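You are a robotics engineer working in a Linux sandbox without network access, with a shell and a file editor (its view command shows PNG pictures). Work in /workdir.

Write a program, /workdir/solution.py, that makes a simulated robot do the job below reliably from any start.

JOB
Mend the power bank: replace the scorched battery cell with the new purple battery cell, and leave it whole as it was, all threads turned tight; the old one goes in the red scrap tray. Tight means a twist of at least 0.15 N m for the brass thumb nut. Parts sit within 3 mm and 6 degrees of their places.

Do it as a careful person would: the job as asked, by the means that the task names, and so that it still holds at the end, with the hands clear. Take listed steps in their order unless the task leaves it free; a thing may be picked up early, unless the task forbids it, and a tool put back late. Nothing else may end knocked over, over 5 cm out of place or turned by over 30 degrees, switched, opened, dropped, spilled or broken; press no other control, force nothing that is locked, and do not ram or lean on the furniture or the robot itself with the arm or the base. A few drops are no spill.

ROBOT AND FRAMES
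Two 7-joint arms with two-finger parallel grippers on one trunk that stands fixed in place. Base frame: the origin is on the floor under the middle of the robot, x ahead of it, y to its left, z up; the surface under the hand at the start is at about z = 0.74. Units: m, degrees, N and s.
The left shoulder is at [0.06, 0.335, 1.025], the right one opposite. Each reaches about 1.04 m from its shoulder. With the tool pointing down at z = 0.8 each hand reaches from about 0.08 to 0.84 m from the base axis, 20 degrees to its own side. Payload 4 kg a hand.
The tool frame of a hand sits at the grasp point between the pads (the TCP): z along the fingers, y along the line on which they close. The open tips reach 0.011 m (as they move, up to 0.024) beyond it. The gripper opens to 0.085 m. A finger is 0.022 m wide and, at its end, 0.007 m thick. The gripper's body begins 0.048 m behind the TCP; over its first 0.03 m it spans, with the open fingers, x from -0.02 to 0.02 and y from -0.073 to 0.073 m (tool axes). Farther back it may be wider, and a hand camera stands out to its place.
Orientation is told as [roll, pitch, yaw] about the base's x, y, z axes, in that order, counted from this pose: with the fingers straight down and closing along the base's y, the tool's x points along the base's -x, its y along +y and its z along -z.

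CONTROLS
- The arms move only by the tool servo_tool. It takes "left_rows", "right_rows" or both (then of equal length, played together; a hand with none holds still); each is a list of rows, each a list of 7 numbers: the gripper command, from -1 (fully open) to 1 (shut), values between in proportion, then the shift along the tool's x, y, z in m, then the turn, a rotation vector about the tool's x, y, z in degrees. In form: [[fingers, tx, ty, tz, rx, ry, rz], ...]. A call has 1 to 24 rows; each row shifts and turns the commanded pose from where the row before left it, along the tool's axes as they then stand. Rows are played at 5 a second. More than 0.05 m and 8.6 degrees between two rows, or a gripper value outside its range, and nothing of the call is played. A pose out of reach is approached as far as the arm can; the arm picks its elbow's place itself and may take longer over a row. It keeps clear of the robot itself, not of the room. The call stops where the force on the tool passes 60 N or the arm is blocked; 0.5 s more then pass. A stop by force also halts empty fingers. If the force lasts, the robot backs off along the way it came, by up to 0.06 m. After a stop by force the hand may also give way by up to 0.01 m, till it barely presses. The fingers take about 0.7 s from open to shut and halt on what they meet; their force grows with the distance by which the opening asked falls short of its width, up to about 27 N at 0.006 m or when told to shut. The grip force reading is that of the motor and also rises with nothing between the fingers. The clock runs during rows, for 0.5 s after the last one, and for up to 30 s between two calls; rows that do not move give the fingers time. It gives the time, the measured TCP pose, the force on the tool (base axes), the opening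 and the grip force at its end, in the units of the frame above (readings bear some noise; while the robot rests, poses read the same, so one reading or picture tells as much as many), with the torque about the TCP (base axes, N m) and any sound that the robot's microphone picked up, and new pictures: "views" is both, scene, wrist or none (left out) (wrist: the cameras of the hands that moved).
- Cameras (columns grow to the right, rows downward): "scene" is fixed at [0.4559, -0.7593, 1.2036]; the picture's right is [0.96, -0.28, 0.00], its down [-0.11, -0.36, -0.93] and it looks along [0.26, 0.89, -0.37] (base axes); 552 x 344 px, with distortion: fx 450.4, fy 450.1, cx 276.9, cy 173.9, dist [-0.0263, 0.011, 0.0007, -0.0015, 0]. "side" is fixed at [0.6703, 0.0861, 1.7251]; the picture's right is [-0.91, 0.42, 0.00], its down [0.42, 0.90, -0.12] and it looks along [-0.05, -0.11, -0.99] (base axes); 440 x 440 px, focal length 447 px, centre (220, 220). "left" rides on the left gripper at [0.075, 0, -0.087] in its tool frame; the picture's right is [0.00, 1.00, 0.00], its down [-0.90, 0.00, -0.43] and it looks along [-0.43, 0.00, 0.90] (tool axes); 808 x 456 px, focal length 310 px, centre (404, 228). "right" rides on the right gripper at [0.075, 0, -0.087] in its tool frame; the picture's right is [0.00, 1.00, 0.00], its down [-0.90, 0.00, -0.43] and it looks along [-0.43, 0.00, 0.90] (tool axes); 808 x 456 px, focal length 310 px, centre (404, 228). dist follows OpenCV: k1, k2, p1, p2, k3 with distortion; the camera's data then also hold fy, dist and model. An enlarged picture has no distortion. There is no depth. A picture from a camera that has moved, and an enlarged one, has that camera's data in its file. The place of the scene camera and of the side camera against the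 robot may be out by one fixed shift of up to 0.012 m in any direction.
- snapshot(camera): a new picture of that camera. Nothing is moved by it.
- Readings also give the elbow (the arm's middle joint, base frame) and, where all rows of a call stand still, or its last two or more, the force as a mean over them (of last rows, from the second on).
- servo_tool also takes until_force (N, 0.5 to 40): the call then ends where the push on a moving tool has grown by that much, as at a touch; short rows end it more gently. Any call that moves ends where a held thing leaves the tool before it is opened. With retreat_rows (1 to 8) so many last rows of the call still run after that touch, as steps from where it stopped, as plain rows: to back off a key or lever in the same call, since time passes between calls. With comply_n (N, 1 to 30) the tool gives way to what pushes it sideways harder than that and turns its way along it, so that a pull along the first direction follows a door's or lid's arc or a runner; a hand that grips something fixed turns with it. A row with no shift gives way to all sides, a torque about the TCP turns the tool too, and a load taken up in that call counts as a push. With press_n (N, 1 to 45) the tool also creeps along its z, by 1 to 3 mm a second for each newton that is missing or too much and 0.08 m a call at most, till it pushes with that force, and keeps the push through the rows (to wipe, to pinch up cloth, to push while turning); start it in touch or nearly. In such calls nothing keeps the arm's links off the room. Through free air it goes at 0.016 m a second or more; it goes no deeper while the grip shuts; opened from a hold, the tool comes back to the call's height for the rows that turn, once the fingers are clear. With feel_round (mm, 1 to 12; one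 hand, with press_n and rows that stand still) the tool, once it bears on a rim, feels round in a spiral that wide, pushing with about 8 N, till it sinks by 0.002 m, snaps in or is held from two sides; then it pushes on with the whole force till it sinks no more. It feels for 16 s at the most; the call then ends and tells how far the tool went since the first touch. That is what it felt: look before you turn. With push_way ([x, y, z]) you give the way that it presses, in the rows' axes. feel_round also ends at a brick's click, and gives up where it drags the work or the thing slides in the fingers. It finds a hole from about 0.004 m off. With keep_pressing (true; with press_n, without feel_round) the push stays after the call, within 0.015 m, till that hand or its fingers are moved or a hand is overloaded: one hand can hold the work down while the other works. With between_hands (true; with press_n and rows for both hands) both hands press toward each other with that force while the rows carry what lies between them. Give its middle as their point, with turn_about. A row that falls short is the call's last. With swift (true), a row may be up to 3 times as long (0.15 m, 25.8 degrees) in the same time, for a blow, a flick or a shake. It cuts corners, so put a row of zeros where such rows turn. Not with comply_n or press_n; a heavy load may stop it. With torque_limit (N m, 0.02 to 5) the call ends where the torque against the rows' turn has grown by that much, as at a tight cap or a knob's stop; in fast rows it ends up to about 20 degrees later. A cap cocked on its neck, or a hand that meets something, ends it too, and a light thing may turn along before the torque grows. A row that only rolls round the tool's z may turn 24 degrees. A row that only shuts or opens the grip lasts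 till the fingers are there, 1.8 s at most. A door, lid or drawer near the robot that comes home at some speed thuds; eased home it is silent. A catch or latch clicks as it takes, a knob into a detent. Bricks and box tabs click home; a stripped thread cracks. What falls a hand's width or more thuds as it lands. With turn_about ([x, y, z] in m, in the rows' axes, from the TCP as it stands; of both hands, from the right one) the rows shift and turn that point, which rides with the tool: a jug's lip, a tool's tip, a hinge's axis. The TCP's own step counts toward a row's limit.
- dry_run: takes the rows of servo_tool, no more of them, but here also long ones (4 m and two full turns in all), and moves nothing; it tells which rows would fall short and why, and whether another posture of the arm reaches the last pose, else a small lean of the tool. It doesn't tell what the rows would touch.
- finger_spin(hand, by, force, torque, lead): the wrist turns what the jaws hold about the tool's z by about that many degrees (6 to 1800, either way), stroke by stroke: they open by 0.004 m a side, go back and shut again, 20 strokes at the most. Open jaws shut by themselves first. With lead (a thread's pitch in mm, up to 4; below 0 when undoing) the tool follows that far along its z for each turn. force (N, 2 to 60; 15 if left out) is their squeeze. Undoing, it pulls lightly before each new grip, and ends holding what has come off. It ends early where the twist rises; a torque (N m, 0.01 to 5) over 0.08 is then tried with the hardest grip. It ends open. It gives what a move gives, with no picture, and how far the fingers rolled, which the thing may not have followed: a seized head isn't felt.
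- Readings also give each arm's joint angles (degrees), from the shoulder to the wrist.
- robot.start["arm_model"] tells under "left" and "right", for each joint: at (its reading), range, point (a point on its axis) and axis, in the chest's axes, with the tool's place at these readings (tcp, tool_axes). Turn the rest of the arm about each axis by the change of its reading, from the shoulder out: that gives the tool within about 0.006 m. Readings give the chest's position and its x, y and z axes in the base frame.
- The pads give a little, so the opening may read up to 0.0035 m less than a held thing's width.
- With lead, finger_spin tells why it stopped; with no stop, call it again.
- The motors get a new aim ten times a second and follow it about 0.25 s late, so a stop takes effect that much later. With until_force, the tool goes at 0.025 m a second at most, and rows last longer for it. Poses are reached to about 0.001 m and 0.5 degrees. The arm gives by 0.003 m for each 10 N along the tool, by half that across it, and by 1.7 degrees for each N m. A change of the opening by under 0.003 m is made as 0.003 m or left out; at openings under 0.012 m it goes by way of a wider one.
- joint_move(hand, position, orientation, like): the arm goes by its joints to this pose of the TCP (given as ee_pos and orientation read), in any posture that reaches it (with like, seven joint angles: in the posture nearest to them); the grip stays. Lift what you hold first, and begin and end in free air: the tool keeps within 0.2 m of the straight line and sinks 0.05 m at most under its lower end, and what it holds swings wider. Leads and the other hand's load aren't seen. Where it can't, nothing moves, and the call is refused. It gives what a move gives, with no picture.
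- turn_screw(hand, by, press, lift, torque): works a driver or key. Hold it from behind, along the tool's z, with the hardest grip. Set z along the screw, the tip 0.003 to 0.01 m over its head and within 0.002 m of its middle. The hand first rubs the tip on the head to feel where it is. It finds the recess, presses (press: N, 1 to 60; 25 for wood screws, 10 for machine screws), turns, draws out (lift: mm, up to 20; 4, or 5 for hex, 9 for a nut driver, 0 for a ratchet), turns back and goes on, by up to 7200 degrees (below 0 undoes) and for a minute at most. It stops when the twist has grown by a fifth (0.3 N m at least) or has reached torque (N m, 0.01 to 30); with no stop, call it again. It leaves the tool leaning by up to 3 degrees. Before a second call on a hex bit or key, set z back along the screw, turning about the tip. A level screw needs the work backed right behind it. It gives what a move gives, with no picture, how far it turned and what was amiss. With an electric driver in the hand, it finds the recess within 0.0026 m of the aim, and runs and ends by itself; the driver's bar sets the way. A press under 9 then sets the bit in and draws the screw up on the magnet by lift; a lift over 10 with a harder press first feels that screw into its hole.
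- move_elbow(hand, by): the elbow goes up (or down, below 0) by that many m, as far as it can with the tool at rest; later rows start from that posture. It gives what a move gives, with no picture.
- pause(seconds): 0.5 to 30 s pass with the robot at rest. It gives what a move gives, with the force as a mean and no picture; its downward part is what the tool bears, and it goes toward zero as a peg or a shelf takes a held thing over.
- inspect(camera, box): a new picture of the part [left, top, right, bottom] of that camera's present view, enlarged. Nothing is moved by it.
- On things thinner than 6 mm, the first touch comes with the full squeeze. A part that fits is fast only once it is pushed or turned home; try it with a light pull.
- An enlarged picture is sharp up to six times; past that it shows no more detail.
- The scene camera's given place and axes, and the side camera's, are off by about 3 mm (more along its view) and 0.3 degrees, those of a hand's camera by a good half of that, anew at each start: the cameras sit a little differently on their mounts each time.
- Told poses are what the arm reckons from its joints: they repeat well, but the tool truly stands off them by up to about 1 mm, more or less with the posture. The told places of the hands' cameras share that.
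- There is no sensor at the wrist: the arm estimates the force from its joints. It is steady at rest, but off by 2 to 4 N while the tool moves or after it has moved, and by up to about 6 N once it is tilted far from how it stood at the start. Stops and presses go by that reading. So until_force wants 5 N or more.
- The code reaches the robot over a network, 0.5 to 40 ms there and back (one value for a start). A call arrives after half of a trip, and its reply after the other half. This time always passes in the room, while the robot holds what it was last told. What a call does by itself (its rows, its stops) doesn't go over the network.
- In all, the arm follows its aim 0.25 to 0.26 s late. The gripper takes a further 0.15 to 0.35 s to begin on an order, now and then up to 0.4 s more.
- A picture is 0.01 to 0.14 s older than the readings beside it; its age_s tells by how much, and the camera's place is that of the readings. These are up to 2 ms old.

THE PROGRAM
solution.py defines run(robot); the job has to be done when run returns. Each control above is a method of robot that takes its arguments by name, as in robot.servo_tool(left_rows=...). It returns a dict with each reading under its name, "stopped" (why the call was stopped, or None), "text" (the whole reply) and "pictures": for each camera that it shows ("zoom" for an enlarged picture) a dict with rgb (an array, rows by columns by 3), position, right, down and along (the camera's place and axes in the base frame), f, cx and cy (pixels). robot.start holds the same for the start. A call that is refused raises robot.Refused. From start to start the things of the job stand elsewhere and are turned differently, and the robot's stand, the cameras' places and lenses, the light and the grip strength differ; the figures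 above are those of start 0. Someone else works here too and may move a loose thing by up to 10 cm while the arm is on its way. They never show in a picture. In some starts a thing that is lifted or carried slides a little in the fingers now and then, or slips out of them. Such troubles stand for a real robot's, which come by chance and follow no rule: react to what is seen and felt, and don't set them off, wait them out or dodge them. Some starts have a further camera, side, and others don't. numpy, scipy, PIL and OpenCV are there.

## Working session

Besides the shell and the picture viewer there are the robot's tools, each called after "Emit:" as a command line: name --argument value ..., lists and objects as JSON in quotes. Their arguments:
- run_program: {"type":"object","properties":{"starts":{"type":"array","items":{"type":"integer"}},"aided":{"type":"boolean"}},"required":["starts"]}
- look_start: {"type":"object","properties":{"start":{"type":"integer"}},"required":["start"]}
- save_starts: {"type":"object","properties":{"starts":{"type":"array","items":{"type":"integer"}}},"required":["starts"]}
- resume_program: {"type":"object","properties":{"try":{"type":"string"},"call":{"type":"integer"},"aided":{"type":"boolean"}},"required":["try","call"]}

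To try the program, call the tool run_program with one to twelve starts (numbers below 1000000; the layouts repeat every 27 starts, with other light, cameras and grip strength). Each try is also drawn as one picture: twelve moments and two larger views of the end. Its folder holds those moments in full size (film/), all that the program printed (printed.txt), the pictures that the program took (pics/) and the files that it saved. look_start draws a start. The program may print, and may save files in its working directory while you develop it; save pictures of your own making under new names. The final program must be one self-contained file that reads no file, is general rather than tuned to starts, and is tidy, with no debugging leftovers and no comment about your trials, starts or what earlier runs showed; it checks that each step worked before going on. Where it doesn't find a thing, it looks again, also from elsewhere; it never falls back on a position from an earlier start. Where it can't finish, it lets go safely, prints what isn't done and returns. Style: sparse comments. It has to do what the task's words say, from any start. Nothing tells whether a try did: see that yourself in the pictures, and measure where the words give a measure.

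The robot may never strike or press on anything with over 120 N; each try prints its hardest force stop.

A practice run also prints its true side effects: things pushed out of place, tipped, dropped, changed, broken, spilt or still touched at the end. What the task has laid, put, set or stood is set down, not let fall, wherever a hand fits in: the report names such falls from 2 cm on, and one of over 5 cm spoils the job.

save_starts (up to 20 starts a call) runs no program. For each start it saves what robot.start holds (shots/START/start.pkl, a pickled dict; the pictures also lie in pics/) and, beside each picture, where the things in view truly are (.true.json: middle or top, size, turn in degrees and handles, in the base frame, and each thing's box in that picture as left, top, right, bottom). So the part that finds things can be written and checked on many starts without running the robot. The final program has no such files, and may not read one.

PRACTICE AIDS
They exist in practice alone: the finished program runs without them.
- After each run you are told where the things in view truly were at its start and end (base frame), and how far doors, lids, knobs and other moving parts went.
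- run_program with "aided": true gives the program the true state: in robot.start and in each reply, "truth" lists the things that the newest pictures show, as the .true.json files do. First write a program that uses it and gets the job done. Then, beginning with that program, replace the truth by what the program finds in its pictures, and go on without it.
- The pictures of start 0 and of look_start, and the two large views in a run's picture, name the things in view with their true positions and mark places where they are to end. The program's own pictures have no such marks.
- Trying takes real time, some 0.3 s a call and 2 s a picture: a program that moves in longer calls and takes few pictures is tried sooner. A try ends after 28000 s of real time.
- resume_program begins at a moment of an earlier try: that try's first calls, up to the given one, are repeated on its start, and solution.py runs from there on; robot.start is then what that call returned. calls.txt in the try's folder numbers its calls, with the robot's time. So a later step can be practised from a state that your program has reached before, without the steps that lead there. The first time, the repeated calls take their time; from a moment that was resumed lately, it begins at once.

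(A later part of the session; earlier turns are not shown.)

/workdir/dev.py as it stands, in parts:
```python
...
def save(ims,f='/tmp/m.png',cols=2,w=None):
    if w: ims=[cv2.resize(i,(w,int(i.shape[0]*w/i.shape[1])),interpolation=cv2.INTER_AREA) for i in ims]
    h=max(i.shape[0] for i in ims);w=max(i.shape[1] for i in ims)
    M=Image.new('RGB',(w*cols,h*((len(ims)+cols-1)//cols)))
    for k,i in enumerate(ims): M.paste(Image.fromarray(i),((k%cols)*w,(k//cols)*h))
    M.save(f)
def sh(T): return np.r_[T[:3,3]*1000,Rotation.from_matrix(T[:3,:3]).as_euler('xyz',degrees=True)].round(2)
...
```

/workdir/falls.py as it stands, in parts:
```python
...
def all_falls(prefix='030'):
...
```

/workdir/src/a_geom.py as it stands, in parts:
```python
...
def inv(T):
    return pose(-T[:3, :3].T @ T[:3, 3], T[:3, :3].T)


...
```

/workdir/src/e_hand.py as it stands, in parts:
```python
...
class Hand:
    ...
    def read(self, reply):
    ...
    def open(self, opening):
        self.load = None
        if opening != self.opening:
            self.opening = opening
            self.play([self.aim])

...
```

```bash
cd /workdir; cat falls.py; cat x_drop.py; cat dev.py; cat sm.sh lg.sh tw.py; ls runs | tail -30
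```

```text
exec(open('/workdir/dev.py').read())
def unpack(L):
    out=[]
    for n,sol,P in L:
        s=Shape();s.solids=sol;out.append((s,P))
    return out
def all_falls(prefix='030'):
    F=[]
    for d in sorted(glob.glob(f'/workdir/runs/{prefix}*')):
        try: L=pickle.load(open(d+'/falls.pkl','rb'))
        except FileNotFoundError: continue
        files=[f for f in sorted(glob.glob(d+'/pics/*.png'),key=lambda f:int(f.split('/')[-1].split('_')[0])) if '/000_' not in f]
        for r in L:
            r['run']=d[-3:];r['files']=[files[k-1] for k,c,b in r['views']];F.append(r)
    return F
def views(r): return [View(load(f),c,unpack(b)) for f,(k,c,b) in zip(r['files'],r['views'])]


# ================================================================ DROP HARNESS (data)
FALLS = []
def _pack(things): return [(_name(s), s.solids, P) for s, P in things]
def record(job, part, mode, slip):
    point = slip[:3, 3].copy(); point[2] = MAT_Z + 0.012
    job.last_survey = None
    hand, v0 = job.survey(point)
    views = [v0]
    ts = [t for t in v0.truth if t["name"] == _KEY[part.name]]
    others = [n.pose[:3, 3] for n in job.nuts if n is not part] if part in job.nuts else []
    if others: ts = sorted(ts, key=lambda t: -np.linalg.norm((t["centre"] - others[0])[:2]))
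    job.sight(job.bank, [v0])
    if ts:
        c = np.array(ts[0]["centre"])
        views.append(hand.look(c, part.span * 0.7 + 70))
        for side in ((-0.55, 0), (0, 0.55), (0.55, 0), (0, -0.55)):
            views.append(job.look_from(hand, c, np.array(side), part.span * 0.7 + 50))
        ts = sorted([t for v in views[::-1] for t in v.truth if t["name"] == _KEY[part.name] and np.linalg.norm(t["centre"] - c) < 0.02], key=lambda t: 0)
    _log("FALL", part.name, mode, ts[:1])
    FALLS.append(dict(name=part.name, mode=mode, slip=slip, truth=ts[0] if ts else None, bank=job.bank.pose, mat=job.mat.pose,
                      things=[(t.name, t.pose, t.seated) for t in job.obstacles(part)], views=[(v.index, v.camera, _pack(v.blockers)) for v in views]))
    _pickle.dump(FALLS, open("falls.pkl", "wb"))
    if ts: part.pose = level(*ts[0]["centre"][:2], ts[0]["foot_top_z"][0], ts[0]["yaw"] + 90)
    part.astray = not ts; job.spots.pop(part, None)
def drop(job, hand, rng, force):
    part = hand.load
    B = job.bank.pose; now = inv(B) @ part.pose
    x = rng.choice((-1, 1)) * rng.uniform(8, 34) * (1.2 if part is job.cover else 1)
    y = np.clip(now[1, 3] / MM, -115, 115) * rng.uniform(0.6, 1.1) + rng.uniform(-15, 15) if part in job.nuts else rng.uniform(-40, 40)
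    yaw = rng.uniform(-14, 14) + (0 if part in job.nuts else 180 * round(yaw_of(now) / 180))
    tool = B @ shift(x, y) @ turn(Z, yaw + (yaw_of(now) if part in job.nuts else 0)) @ inv(hand.held)
    if force:
        axis = (np.cos(a := rng.uniform(0, 6.28)) * X + np.sin(a) * Y) if part in job.nuts else Y
        tool = pose(tool[:3, 3], turn(axis, rng.choice((-1, 1)) * rng.uniform(15, 32))[:3, :3] @ tool[:3, :3])
    tool = at_least(tool, job.passing_height(hand, tool, tool) + rng.uniform(0, 0.012))
    if not hand.can_work_at(tool): tool = hand.aim
    job.travel(hand, tool)
    slip = part.pose
    hand.open(min(85, hand.grip.opening + 14)); part.astray = True
    hand.play([hand.aim] * 5); hand.rise(50)
    record(job, part, "forced" if force else "level", slip)
def long_drop(job, part, rng, mode):
    if mode < 2:
        hand = job.pick(part, part.grips(job.hands))
        hand.rise(part.travel + 2, stride=5)
        return drop(job, hand, rng, mode)
    if part.seated and part is not job.board: job.take_off(part)
    grip = job.choose_grip(part, [g for g in job.fallen_grips(part) if abs(g.tool[1, 3]) > 0.015])[1]
    hand = grip.hand; hand.open(grip.opening)
    job.travel(hand, part.pose @ grip.tool @ shift(z=-HOVER))
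    hand.take(part, job.shut_round(part, grip))
    hand.rise(part.travel + 2, stride=5)
    hand = job.turn_over(hand)
    hand.look(); hand.look(part.pose[:3, 3], 120)
    # from now on pretend that the underside is the top
    half, low, high = part.core
    flip = shift(z=low + high) @ turn(Y, 180)
    hand.take(part, hand.grip._replace(tool=inv(flip) @ hand.grip.tool))
    part.pose = hand.pose @ hand.held
    if mode == 3: return drop(job, hand, rng, 0)
    job.lay(hand)
    record(job, part, "over", part.pose)
def run(robot):
    job = Job(_Spy(robot))
    rng = np.random.default_rng(int(abs(sum(robot.start["left_ee_pos"]) + 7 * sum(robot.start["right_ee_pos"])) * 1e5))
    def safely(f):
        try: f()
        except (Setback, Failed) as e:
            _log("HARNESS", e); print("H:", e)
            for h in job.hands: h.load = None; job.let_go(h)
        except Exception: _log(_tb.format_exc()); print("CRASH", _tb.format_exc()[-300:])
    job.get_ready()
    park = job.park
    for k, nut in enumerate(job.nuts):
        job.park = lambda hand: drop(job, hand, rng, k)
        safely(lambda: job.unscrew(nut))
    job.park = park; job.spots = {}
    safely(lambda: job.take_off(job.cover))
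    for part in (job.board, job.retainer, job.cover):
        safely(lambda: long_drop(job, part, rng, rng.choice(4, p=(.3, .25, .25, .2) if part is not job.retainer else (.4, .4, .2, 0))))
_trace(Job, "turn_over", "lay", "shut_round")
import glob,json,pickle,sys
from PIL import Image
for f in sorted(glob.glob('/workdir/src/[a-y]_*.py')): exec(compile(open(f).read(),f,'exec'))
np.set_printoptions(precision=3,suppress=True,linewidth=200)
def load(f):
    d=json.load(open(f[:-4]+'.json'));d['rgb']=np.array(Image.open(f).convert('RGB'));return d
def told(p):
    A=np.array([p['right'],p['down'],p['along']]).T
    return pose(p['position'],Rotation.from_matrix(A).as_matrix())
def draw(view,items,k=1):
    im=cv2.resize(view.rgb,None,fx=k,fy=k,interpolation=cv2.INTER_CUBIC)
    for shape,T in items:
        p,n,_=view.edges(shape,T)
        if not len(p): continue
        uv=view.project(apply(T,p))
        off,found=view.nearest_edges(uv,n,max(1.5,0.3*view.scale(apply(T,p).mean(0))))
        for u,f in zip(uv,found): cv2.circle(im,tuple(int(x) for x in np.round(((u+.5)*k-.5)*16)),16,(0,255,0) if f else (255,0,255),-1,cv2.LINE_AA,4)
    return im
def save(ims,f='/tmp/m.png',cols=2,w=None):
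    if w: ims=[cv2.resize(i,(w,int(i.shape[0]*w/i.shape[1])),interpolation=cv2.INTER_AREA) for i in ims]
    h=max(i.shape[0] for i in ims);w=max(i.shape[1] for i in ims)
    M=Image.new('RGB',(w*cols,h*((len(ims)+cols-1)//cols)))
    for k,i in enumerate(ims): M.paste(Image.fromarray(i),((k%cols)*w,(k//cols)*h))
    M.save(f)
def sh(T): return np.r_[T[:3,3]*1000,Rotation.from_matrix(T[:3,:3]).as_euler('xyz',degrees=True)].round(2)
NOMINAL=pose([0.075,0,-0.0866],np.array([[0,1,0],[-np.cos(np.radians(25.5)),0,-np.sin(np.radians(25.5))],[-np.sin(np.radians(25.5)),0,np.cos(np.radians(25.5))]]).T)
def ext(g): return 0.0102+np.sqrt(0.05715**2-(0.0376-(0.085-g)/2)**2)-0.043
def grip_block(g):
    s=Shape();e=ext(g)*1000;h=g*500
    for k in(-1,1):
        s.solid((-11,11),(k*h,k*(h+8)),(e-38,e));s.solid((-8,8),(k*h,k*(h+17)),(e-45,e-8))
        s.solid((-14,14),(k*h,k*(h+26)),(e-70,e-35));s.solid((-20,20),(k*(h*.5+5),k*(h*.5+58)),(-100,-34))
    s.solid((-20,20),(-60,60),(-100,-55))
    return s
def bundle(x0,prior,scene,reaches=(2,1.2,.8,.5,.4,.4),verbose=False):
    """scene(x)-> list of (view,camera,shape,T)"""
    keys=list(x0);x=np.array([x0[k] for k in keys],float);a=x.copy();sg=np.array([prior.get(k,2.) for k in keys])
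    for reach in reaches:
        M=[]
        for v,cam,s,T in scene(dict(zip(keys,x))):
            v.camera=cam;eye=apply(inv(T),cam[:3,3]);p,t=s.edges(eye)
            idx=np.where(v.clear(apply(T,p))&~s.hides(p,eye,-.25*MM))[0]
            if not len(idx): M.append(None);continue
            p,n,_=v.edges(s,T);sc=v.scale(apply(T,p).mean(0));uv=v.project(apply(T,p))
            o,f=v.nearest_edges(uv,n,max(1.5,reach*sc))
            M.append((idx[f],n[f],((uv*n).sum(1)+o)[f],max(.45,.2*reach*sc),sc))
        def res(x,mm=False):
            r=[]
            for (v,cam,s,T),m in zip(scene(dict(zip(keys,x))),M):
                if m is None: continue
                v.camera=cam;p,_=s.edges(apply(inv(T),cam[:3,3]))
                r.append(((v.project(apply(T,p[m[0]]))*m[1]).sum(1)-m[2])/(m[4] if mm else m[3]))
            return r if mm else np.concatenate(r)
        for _ in range(3):
            r=res(x);J=np.array([(res(x+1e-4*e)-r)/1e-4 for e in np.eye(len(x))]).T
            w=.25/(1+(r/1.5)**2)**2;H=(J.T*w)@J+np.diag(sg**-2.)
            x=x-np.linalg.solve(H,(J.T*w)@r+(x-a)/sg**2)
    if verbose: print('median mm',[round(float(np.median(abs(r))),2) for r in res(x,True) if len(r)])
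    return dict(zip(keys,x)),dict(zip(keys,np.sqrt(np.diag(np.linalg.inv(H)))))
def tw(x,n): return twist(np.r_[[x[n+k]*MM for k in'xyz'],np.radians([x[n+k] for k in'abc'])])
def six(n,v=(0,)*6): return {n+k:w for k,w in zip('xyzabc',v)}
def pp(x,skip=()): print(' '.join(f'{k}={v:.2f}' for k,v in x.items() if k not in skip))
#!/bin/bash
# sm.sh RUNPREFIX : one-line summaries
for d in /workdir/runs/$1*; do echo == $(basename $d); grep -E '!!|-> (lower|off_seat|tighten|feel_in)|>> (put_on|load_cell|screw_on|take_off|scrap)|Traceback' $d/log.txt | sed -E 's/^\[ *[0-9]+ +[0-9.]+\] *//' | grep -vE '^!! (bring_home|close_on|set_down|park|take_bear|check_hold|pull_cell|press_bank)' | tr '\n' ';' | sed 's/-> lower /L/g; s/-> off_seat /off/g; s/>> //g; s/-> //g; s/take_off /-/g; s/put_on /+/g'; echo; done
#!/bin/bash
# lg.sh run from-pattern n
awk -v p="$2" 'f||$0~p{f=1;print}' /workdir/runs/$1/log.txt | head -n $3 | sed -E 's/ +/ /g; s/\[ /[/g; s/ \]/]/g; s/stopped in row ([0-9]+) \((left|right) hand\):/r\1/; s/ play [0-9]+//; s/ [0-9.]+s$//; s/servo_ //' | cut -c1-${4:-200}
import sys,glob,re
for d in sorted(glob.glob(f'/workdir/runs/{sys.argv[1]}*')):
    s=open(d+'/log.txt').read();print(d[-11:],'grip',re.findall(r'grip ([\d.]+) gap',s))
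    for b in s.split('>> tighten')[1:]:
        b=b.split('-> tighten')[0];r=re.findall(r'Tz (-?[\d.]+) gap ([\d.]+)',b);n=int(sys.argv[2]) if len(sys.argv)>2 else 16
        print('  ',len(r),'steps  Tz',*[round(float(a)*100) for a,_ in r[-n:]],' gap',*[round((float(g)-23.8)/.39) for _,g in r[-n:]])
028_start126
028_start128
028_start132
028_start133
028_start134
029_start126
029_start135
029_start136
029_start137
029_start138
029_start139
029_start140
029_start141
029_start142
029_start143
029_start144
029_start148
030_start300
030_start301
030_start302
030_start303
030_start304
030_start305
030_start306
030_start307
030_start308
030_start309
030_start310
030_start311
031_start300
```

```bash
cd /workdir && cat > /tmp/a.py <<'E'
exec(open('/workdir/falls.py').read())
F=all_falls()
ims=[]
for i in (2,7,15,32,36,5,13,31,6,10,14,18,35):
    r=F[i];t=r['truth'];print(i,r['run'],r['name'],r['mode'],t and (np.round(t['centre'],3),t['yaw'],t.get('tilt')),sh(inv(r['bank'])@r['slip']),[n for n,P,s in r['things'] if s])
    ims.append(np.array(Image.open(r['files'][2 if len(r['files'])>2 else 0]).convert('RGB')))
save(ims,'/tmp/m.png',3,620)
E
python /tmp/a.py
```

```text
2 300 cover forced (array([0.721, 0.098, 0.762]), -98.0, 0) [ 43.22  34.79  76.87   0.22 -23.    -1.35] ['retainer', 'board']
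7 301 cover level (array([ 0.671, -0.047,  0.791]), -75.0, 170) [16.3  -7.06 60.9   0.3  -0.1  12.96] []
15 303 cover forced (array([ 0.521, -0.028,  0.762]), -90.0, 0) [-83.16 -87.32  34.78   0.     0.2    0.24] []
32 310 cover forced (array([0.707, 0.136, 0.762]), -87.0, 0) [ 36.63  30.36  66.08   2.07 -23.59  -5.08] ['retainer']
36 311 cover over (array([0.628, 0.   , 0.762]), 90.0, 180) [ 72.51  40.36  -5.03  -0.4    0.1  179.9 ] []
5 301 board over (array([0.601, 0.182, 0.748]), 0.0, 180) [-53.73 222.08   5.1    0.1    0.5   89.73] ['retainer']
13 303 board over (array([ 0.713, -0.028,  0.748]), -90.0, 180) [109.42 -89.06   4.25   0.     0.     0.35] ['retainer']
31 310 board forced (array([0.655, 0.11 , 0.777]), -90.0, 0) [ 0.26 -0.28 35.83 -0.   -0.3  -0.23] ['retainer']
6 301 retainer forced (array([ 0.62 , -0.006,  0.748]), -89.0, 0) [ -5.74  32.76  61.97  -0.88 -24.1    1.81] []
10 302 retainer forced (array([0.72 , 0.023, 0.75 ]), -109.0, 177) [ 30.83  18.52  63.18   4.57 -19.84 -13.89] []
14 303 retainer level (array([0.577, 0.069, 0.766]), -103.0, 10) [-21.     3.91  55.79  -0.1    0.2  -13.56] []
18 304 retainer forced (array([0.643, 0.001, 0.748]), -86.0, 180) [ 20.46  34.13 186.82  -0.71 -20.45   0.93] []
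35 311 retainer over (array([0.671, 0.107, 0.748]), -90.0, 180) [116.27 146.43   4.37  -0.4    0.3    0.19] []
```

View /tmp/m.png

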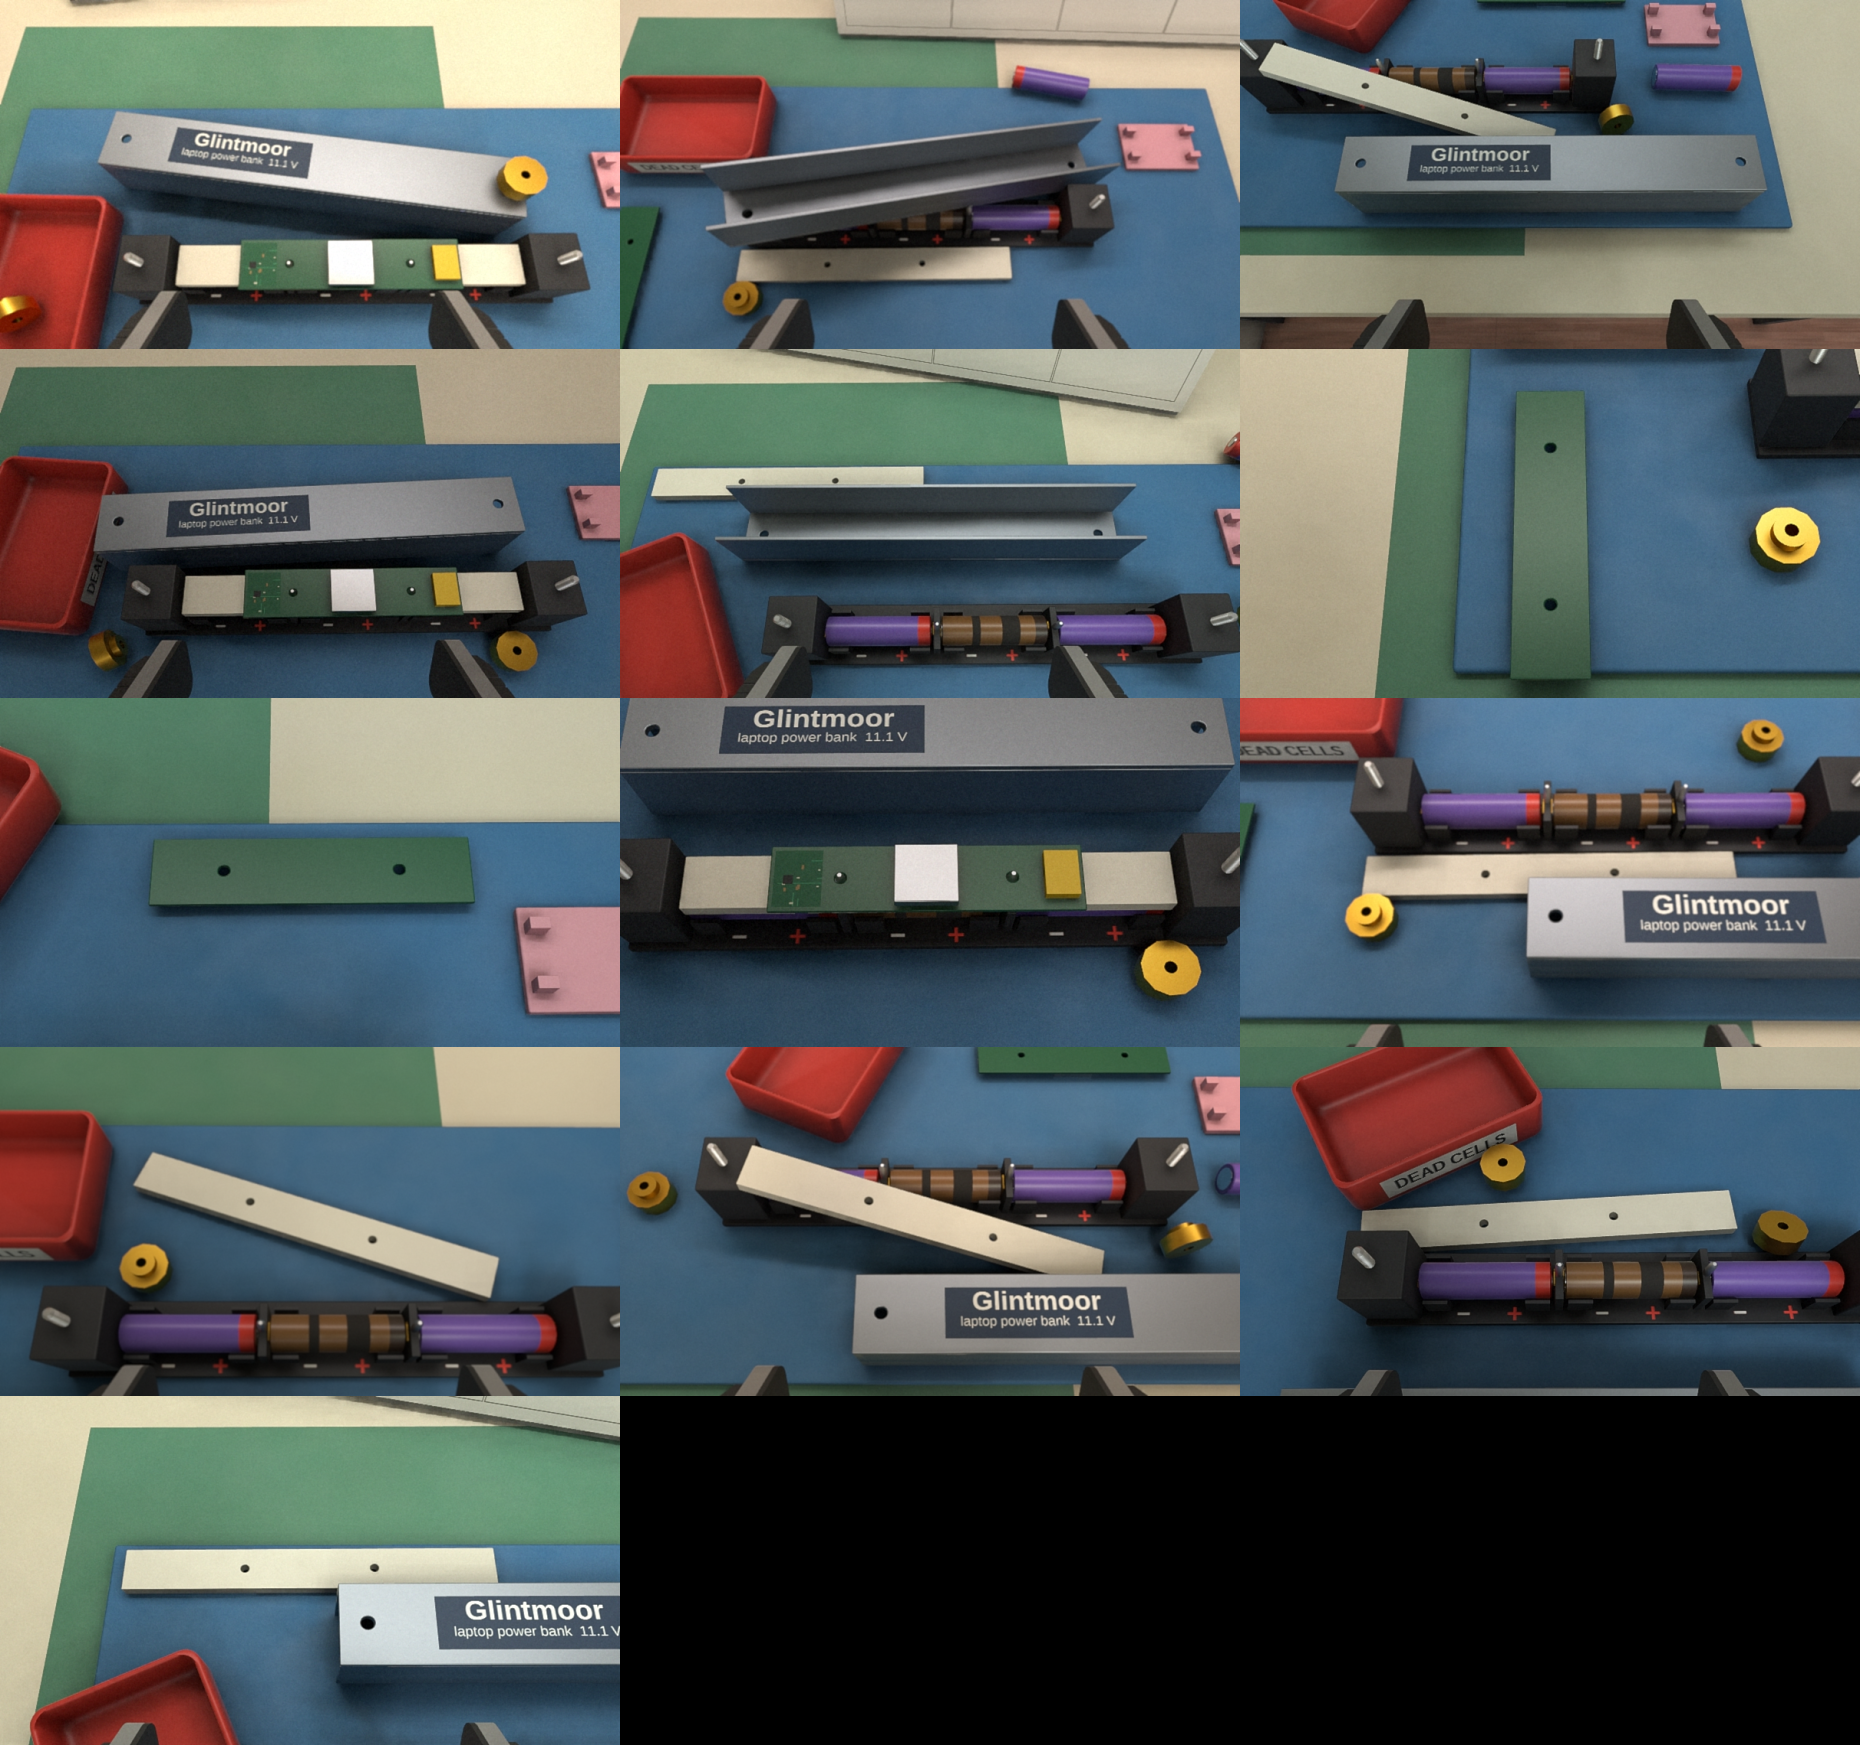

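```bash
cd /workdir && grep -H "slipped" runs/0{16,17,18,19,2[0-9]}*/printed.txt | sed 's/runs.//; s/.printed.txt//' ; for d in $(grep -l slipped runs/0{16,17,18,25,28}*/log.txt); do echo $d; grep -B5 -m1 '!!.*slipped' $d | grep -E 'servo|>>' | sed -E 's/ +/ /g' | cut -c1-260 | tail -3; done
```

```text
016_start3:Setback: the retainer slipped from the fingers
017_start0:Setback: the new cell slipped from the fingers
017_start0:Setback: the board slipped from the fingers
025_start28:Setback: the cover slipped from the fingers
025_start28:Setback: the board slipped from the fingers
028_start118:Setback: the retainer slipped from the fingers
028_start133:Setback: the cover slipped from the fingers
028_start134:Setback: the nut slipped from the fingers
029_start126:Setback: the nut slipped from the fingers
029_start126:Setback: the nut slipped from the fingers
029_start137:Setback: the board slipped from the fingers
029_start137:Setback: the cover slipped from the fingers
029_start141:Setback: the new cell slipped from the fingers
029_start142:Setback: the nut slipped from the fingers
runs/016_start3/log.txt
[ 180 455.8] >> set_down left
[ 181 456.9] L servo_ 3 [654.1 57. 808.6] [-0.2, 0.1, -90.1] F [0.0, 4.9, -1.3] gap 23.9 q7 -106.6 
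[ 182 458.7] L servo_ 8 [577.1 59. 800.9] [-0.1, 0.0, -89.7] F [-0.9, 2.1, 3.5] gap 0.0 q7 -107.0 stopped in row 8 (left hand): the held thing left the tool; the commanded pose is now the measured one 
runs/017_start0/log.txt
[ 274 616.5] >> park right
[ 274 616.5] >> set_down right
[ 275 618.4] R servo_ 4 [ 763.6 -154. 802.2] [-0.3, 11.8, -179.7] F [0.3, 0.5, -0.8] gap 53.6 q7 -17.4 stopped in row 4 (right hand): the held thing left the tool; the commanded pose is now the measured one 
runs/025_start28/log.txt
[ 153 417.4] >> set_down left
[ 154 418.5] L servo_ 3 [705.7 72.6 840.8] [-0.3, -0.3, -90.0] F [0.2, -0.1, -0.3] gap 40.0 q7 -116.5 
[ 155 420.3] L servo_ 10 [631.2 153.3 837.9] [-0.3, -0.3, -90.0] F [0.4, -1.1, 1.4] gap 0.0 q7 -116.9 stopped in row 7 (left hand): the held thing left the tool; the commanded pose is now the measured one 
runs/028_start118/log.txt
[ 180 457.1] >> set_down right
[ 181 458.3] R servo_ 3 [655.2 -90.5 826.5] [0.2, 0.1, -89.7] F [1.0, 1.7, -4.2] gap 23.9 q7 70.9 
[ 182 460.5] R servo_ 13 [ 595.5 -253.2 826.7] [0.1, -0.1, -89.7] F [-0.8, 3.5, -2.7] gap 0.0 q7 85.0 stopped in row 8 (right hand): the held thing left the tool; the commanded pose is now the measured one 
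runs/028_start133/log.txt
[ 314 643.6] R servo_ 9 {'until_force': 6} [ 527.7 -165.8 781.2] [-0.2, 0.2, -90.0] F [-0.8, 0.8, 0.7] gap 50.8 q7 50.8 
[ 315 645.2] R servo_ 1 [ 528.5 -165.7 782.1] [-0.1, 0.2, -90.0] F [-0.8, -0.8, 4.1] gap 40.0 q7 50.8 
[ 316 646.7] R servo_ 5 [ 528.4 -166.1 841.2] [0.0, 0.2, -90.0] F [0.7, 0.9, -0.1] gap 0.0 q7 53.1 stopped in row 5 (right hand): the held thing left the tool; the commanded pose is now the measured one 
runs/028_start134/log.txt
[ 752 1488.7] L servo_ 9 {'until_force': 6} [553. 152.3 771. ] [-0.2, -0.3, 138.0] F [1.5, -0.7, 0.4] gap 35.9 q7 14.2 
[ 753 1489.8] L servo_ 1 [553.1 152.5 771.9] [-0.2, -0.3, 138.0] F [0.9, -0.3, -0.1] gap 24.3 q7 14.2 
[ 754 1491.1] L servo_ 4 [553.1 151.9 825.1] [-0.2, -0.2, 138.0] F [-0.4, -0.9, 0.3] gap 0.0 q7 14.9 stopped in row 4 (left hand): the held thing left the tool; the commanded pose is now the measured one 
```

```bash
cd /workdir && cp -r src old/src_ctx7 && cat > /tmp/a.py <<'E'
exec(open('/workdir/falls.py').read())
F=all_falls()
for i,r in enumerate(F):
    t=r['truth'];print(i,r['run'],r['name'],r['mode'],t and (np.round(t['centre'],3),t['yaw'],t.get('tilt')),len(r['files']))
print(F[3]['truth']);print(F[16]['truth'])
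ims=[]
for i,k in ((3,2),(3,3),(11,2),(11,3),(16,3),(16,5),(36,3),(36,1),(5,3)):
    ims.append(np.array(Image.open(F[i]['files'][k]).convert('RGB')))
save(ims,'/tmp/m.png',3,620)
E
python /tmp/a.py
```

```text
0 300 nut level (array([ 0.674, -0.053,  0.79 ]), -130.0, 0) 6
1 300 nut forced (array([0.654, 0.181, 0.795]), 91.0, 0) 6
2 300 cover forced (array([0.721, 0.098, 0.762]), -98.0, 0) 6
3 301 nut level (array([ 0.713, -0.135,  0.751]), -41.0, 180) 6
4 301 nut forced (array([0.593, 0.089, 0.751]), -74.0, 180) 6
5 301 board over (array([0.601, 0.182, 0.748]), 0.0, 180) 6
6 301 retainer forced (array([ 0.62 , -0.006,  0.748]), -89.0, 0) 6
7 301 cover level (array([ 0.671, -0.047,  0.791]), -75.0, 170) 6
8 302 nut level (array([ 0.598, -0.109,  0.751]), -118.0, 180) 6
9 302 nut forced (array([0.692, 0.11 , 0.751]), -142.0, 180) 6
10 302 retainer forced (array([0.72 , 0.023, 0.75 ]), -109.0, 177) 6
11 303 nut level (array([ 0.572, -0.076,  0.757]), 103.0, 90) 6
12 303 nut forced (array([0.605, 0.238, 0.751]), 71.0, 180) 6
13 303 board over (array([ 0.713, -0.028,  0.748]), -90.0, 180) 6
14 303 retainer level (array([0.577, 0.069, 0.766]), -103.0, 10) 6
15 303 cover forced (array([ 0.521, -0.028,  0.762]), -90.0, 0) 6
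16 304 nut level (array([ 0.634, -0.123,  0.756]), 162.0, 56) 6
17 304 nut forced (array([0.675, 0.026, 0.751]), -176.0, 0) 6
18 304 retainer forced (array([0.643, 0.001, 0.748]), -86.0, 180) 6
19 305 nut level (array([ 0.568, -0.182,  0.79 ]), 55.0, 0) 6
20 305 nut forced (array([0.589, 0.001, 0.751]), -76.0, 0) 6
21 306 nut level (array([0.696, 0.014, 0.751]), 46.0, 0) 6
22 306 nut forced (array([0.638, 0.186, 0.757]), -105.0, 90) 6
23 307 nut level (array([ 0.645, -0.219,  0.792]), -160.0, 23) 6
24 307 nut forced (array([0.653, 0.031, 0.795]), 31.0, 0) 6
25 307 cover forced None 1
26 308 nut level (array([ 0.636, -0.025,  0.79 ]), -151.0, 0) 6
27 308 cover forced (array([0.579, 0.139, 0.766]), -91.0, 0) 6
28 309 nut level (array([0.636, 0.01 , 0.79 ]), -128.0, 0) 6
29 310 nut level (array([0.622, 0.007, 0.751]), -129.0, 0) 6
30 310 nut forced (array([0.624, 0.26 , 0.757]), -155.0, 90) 6
31 310 board forced (array([0.655, 0.11 , 0.777]), -90.0, 0) 6
32 310 cover forced (array([0.707, 0.136, 0.762]), -87.0, 0) 6
33 311 nut level (array([ 0.541, -0.158,  0.792]), -133.0, 21) 6
34 311 nut forced (array([0.481, 0.096, 0.751]), -44.0, 0) 6
35 311 retainer over (array([0.671, 0.107, 0.748]), -90.0, 180) 6
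36 311 cover over (array([0.628, 0.   , 0.762]), 90.0, 180) 6
{'name': 'brass thumb nut', 'centre': [0.713, -0.135, 0.751], 'size': [0.025, 0.024, 0.013], 'yaw': -41.0, 'tilt': 180, 'foot_top_z': [0.745, 0.758]}
{'name': 'brass thumb nut', 'centre': [0.634, -0.123, 0.756], 'size': [0.025, 0.024, 0.013], 'yaw': 162.0, 'tilt': 56, 'foot_top_z': [0.74, 0.773]}
```

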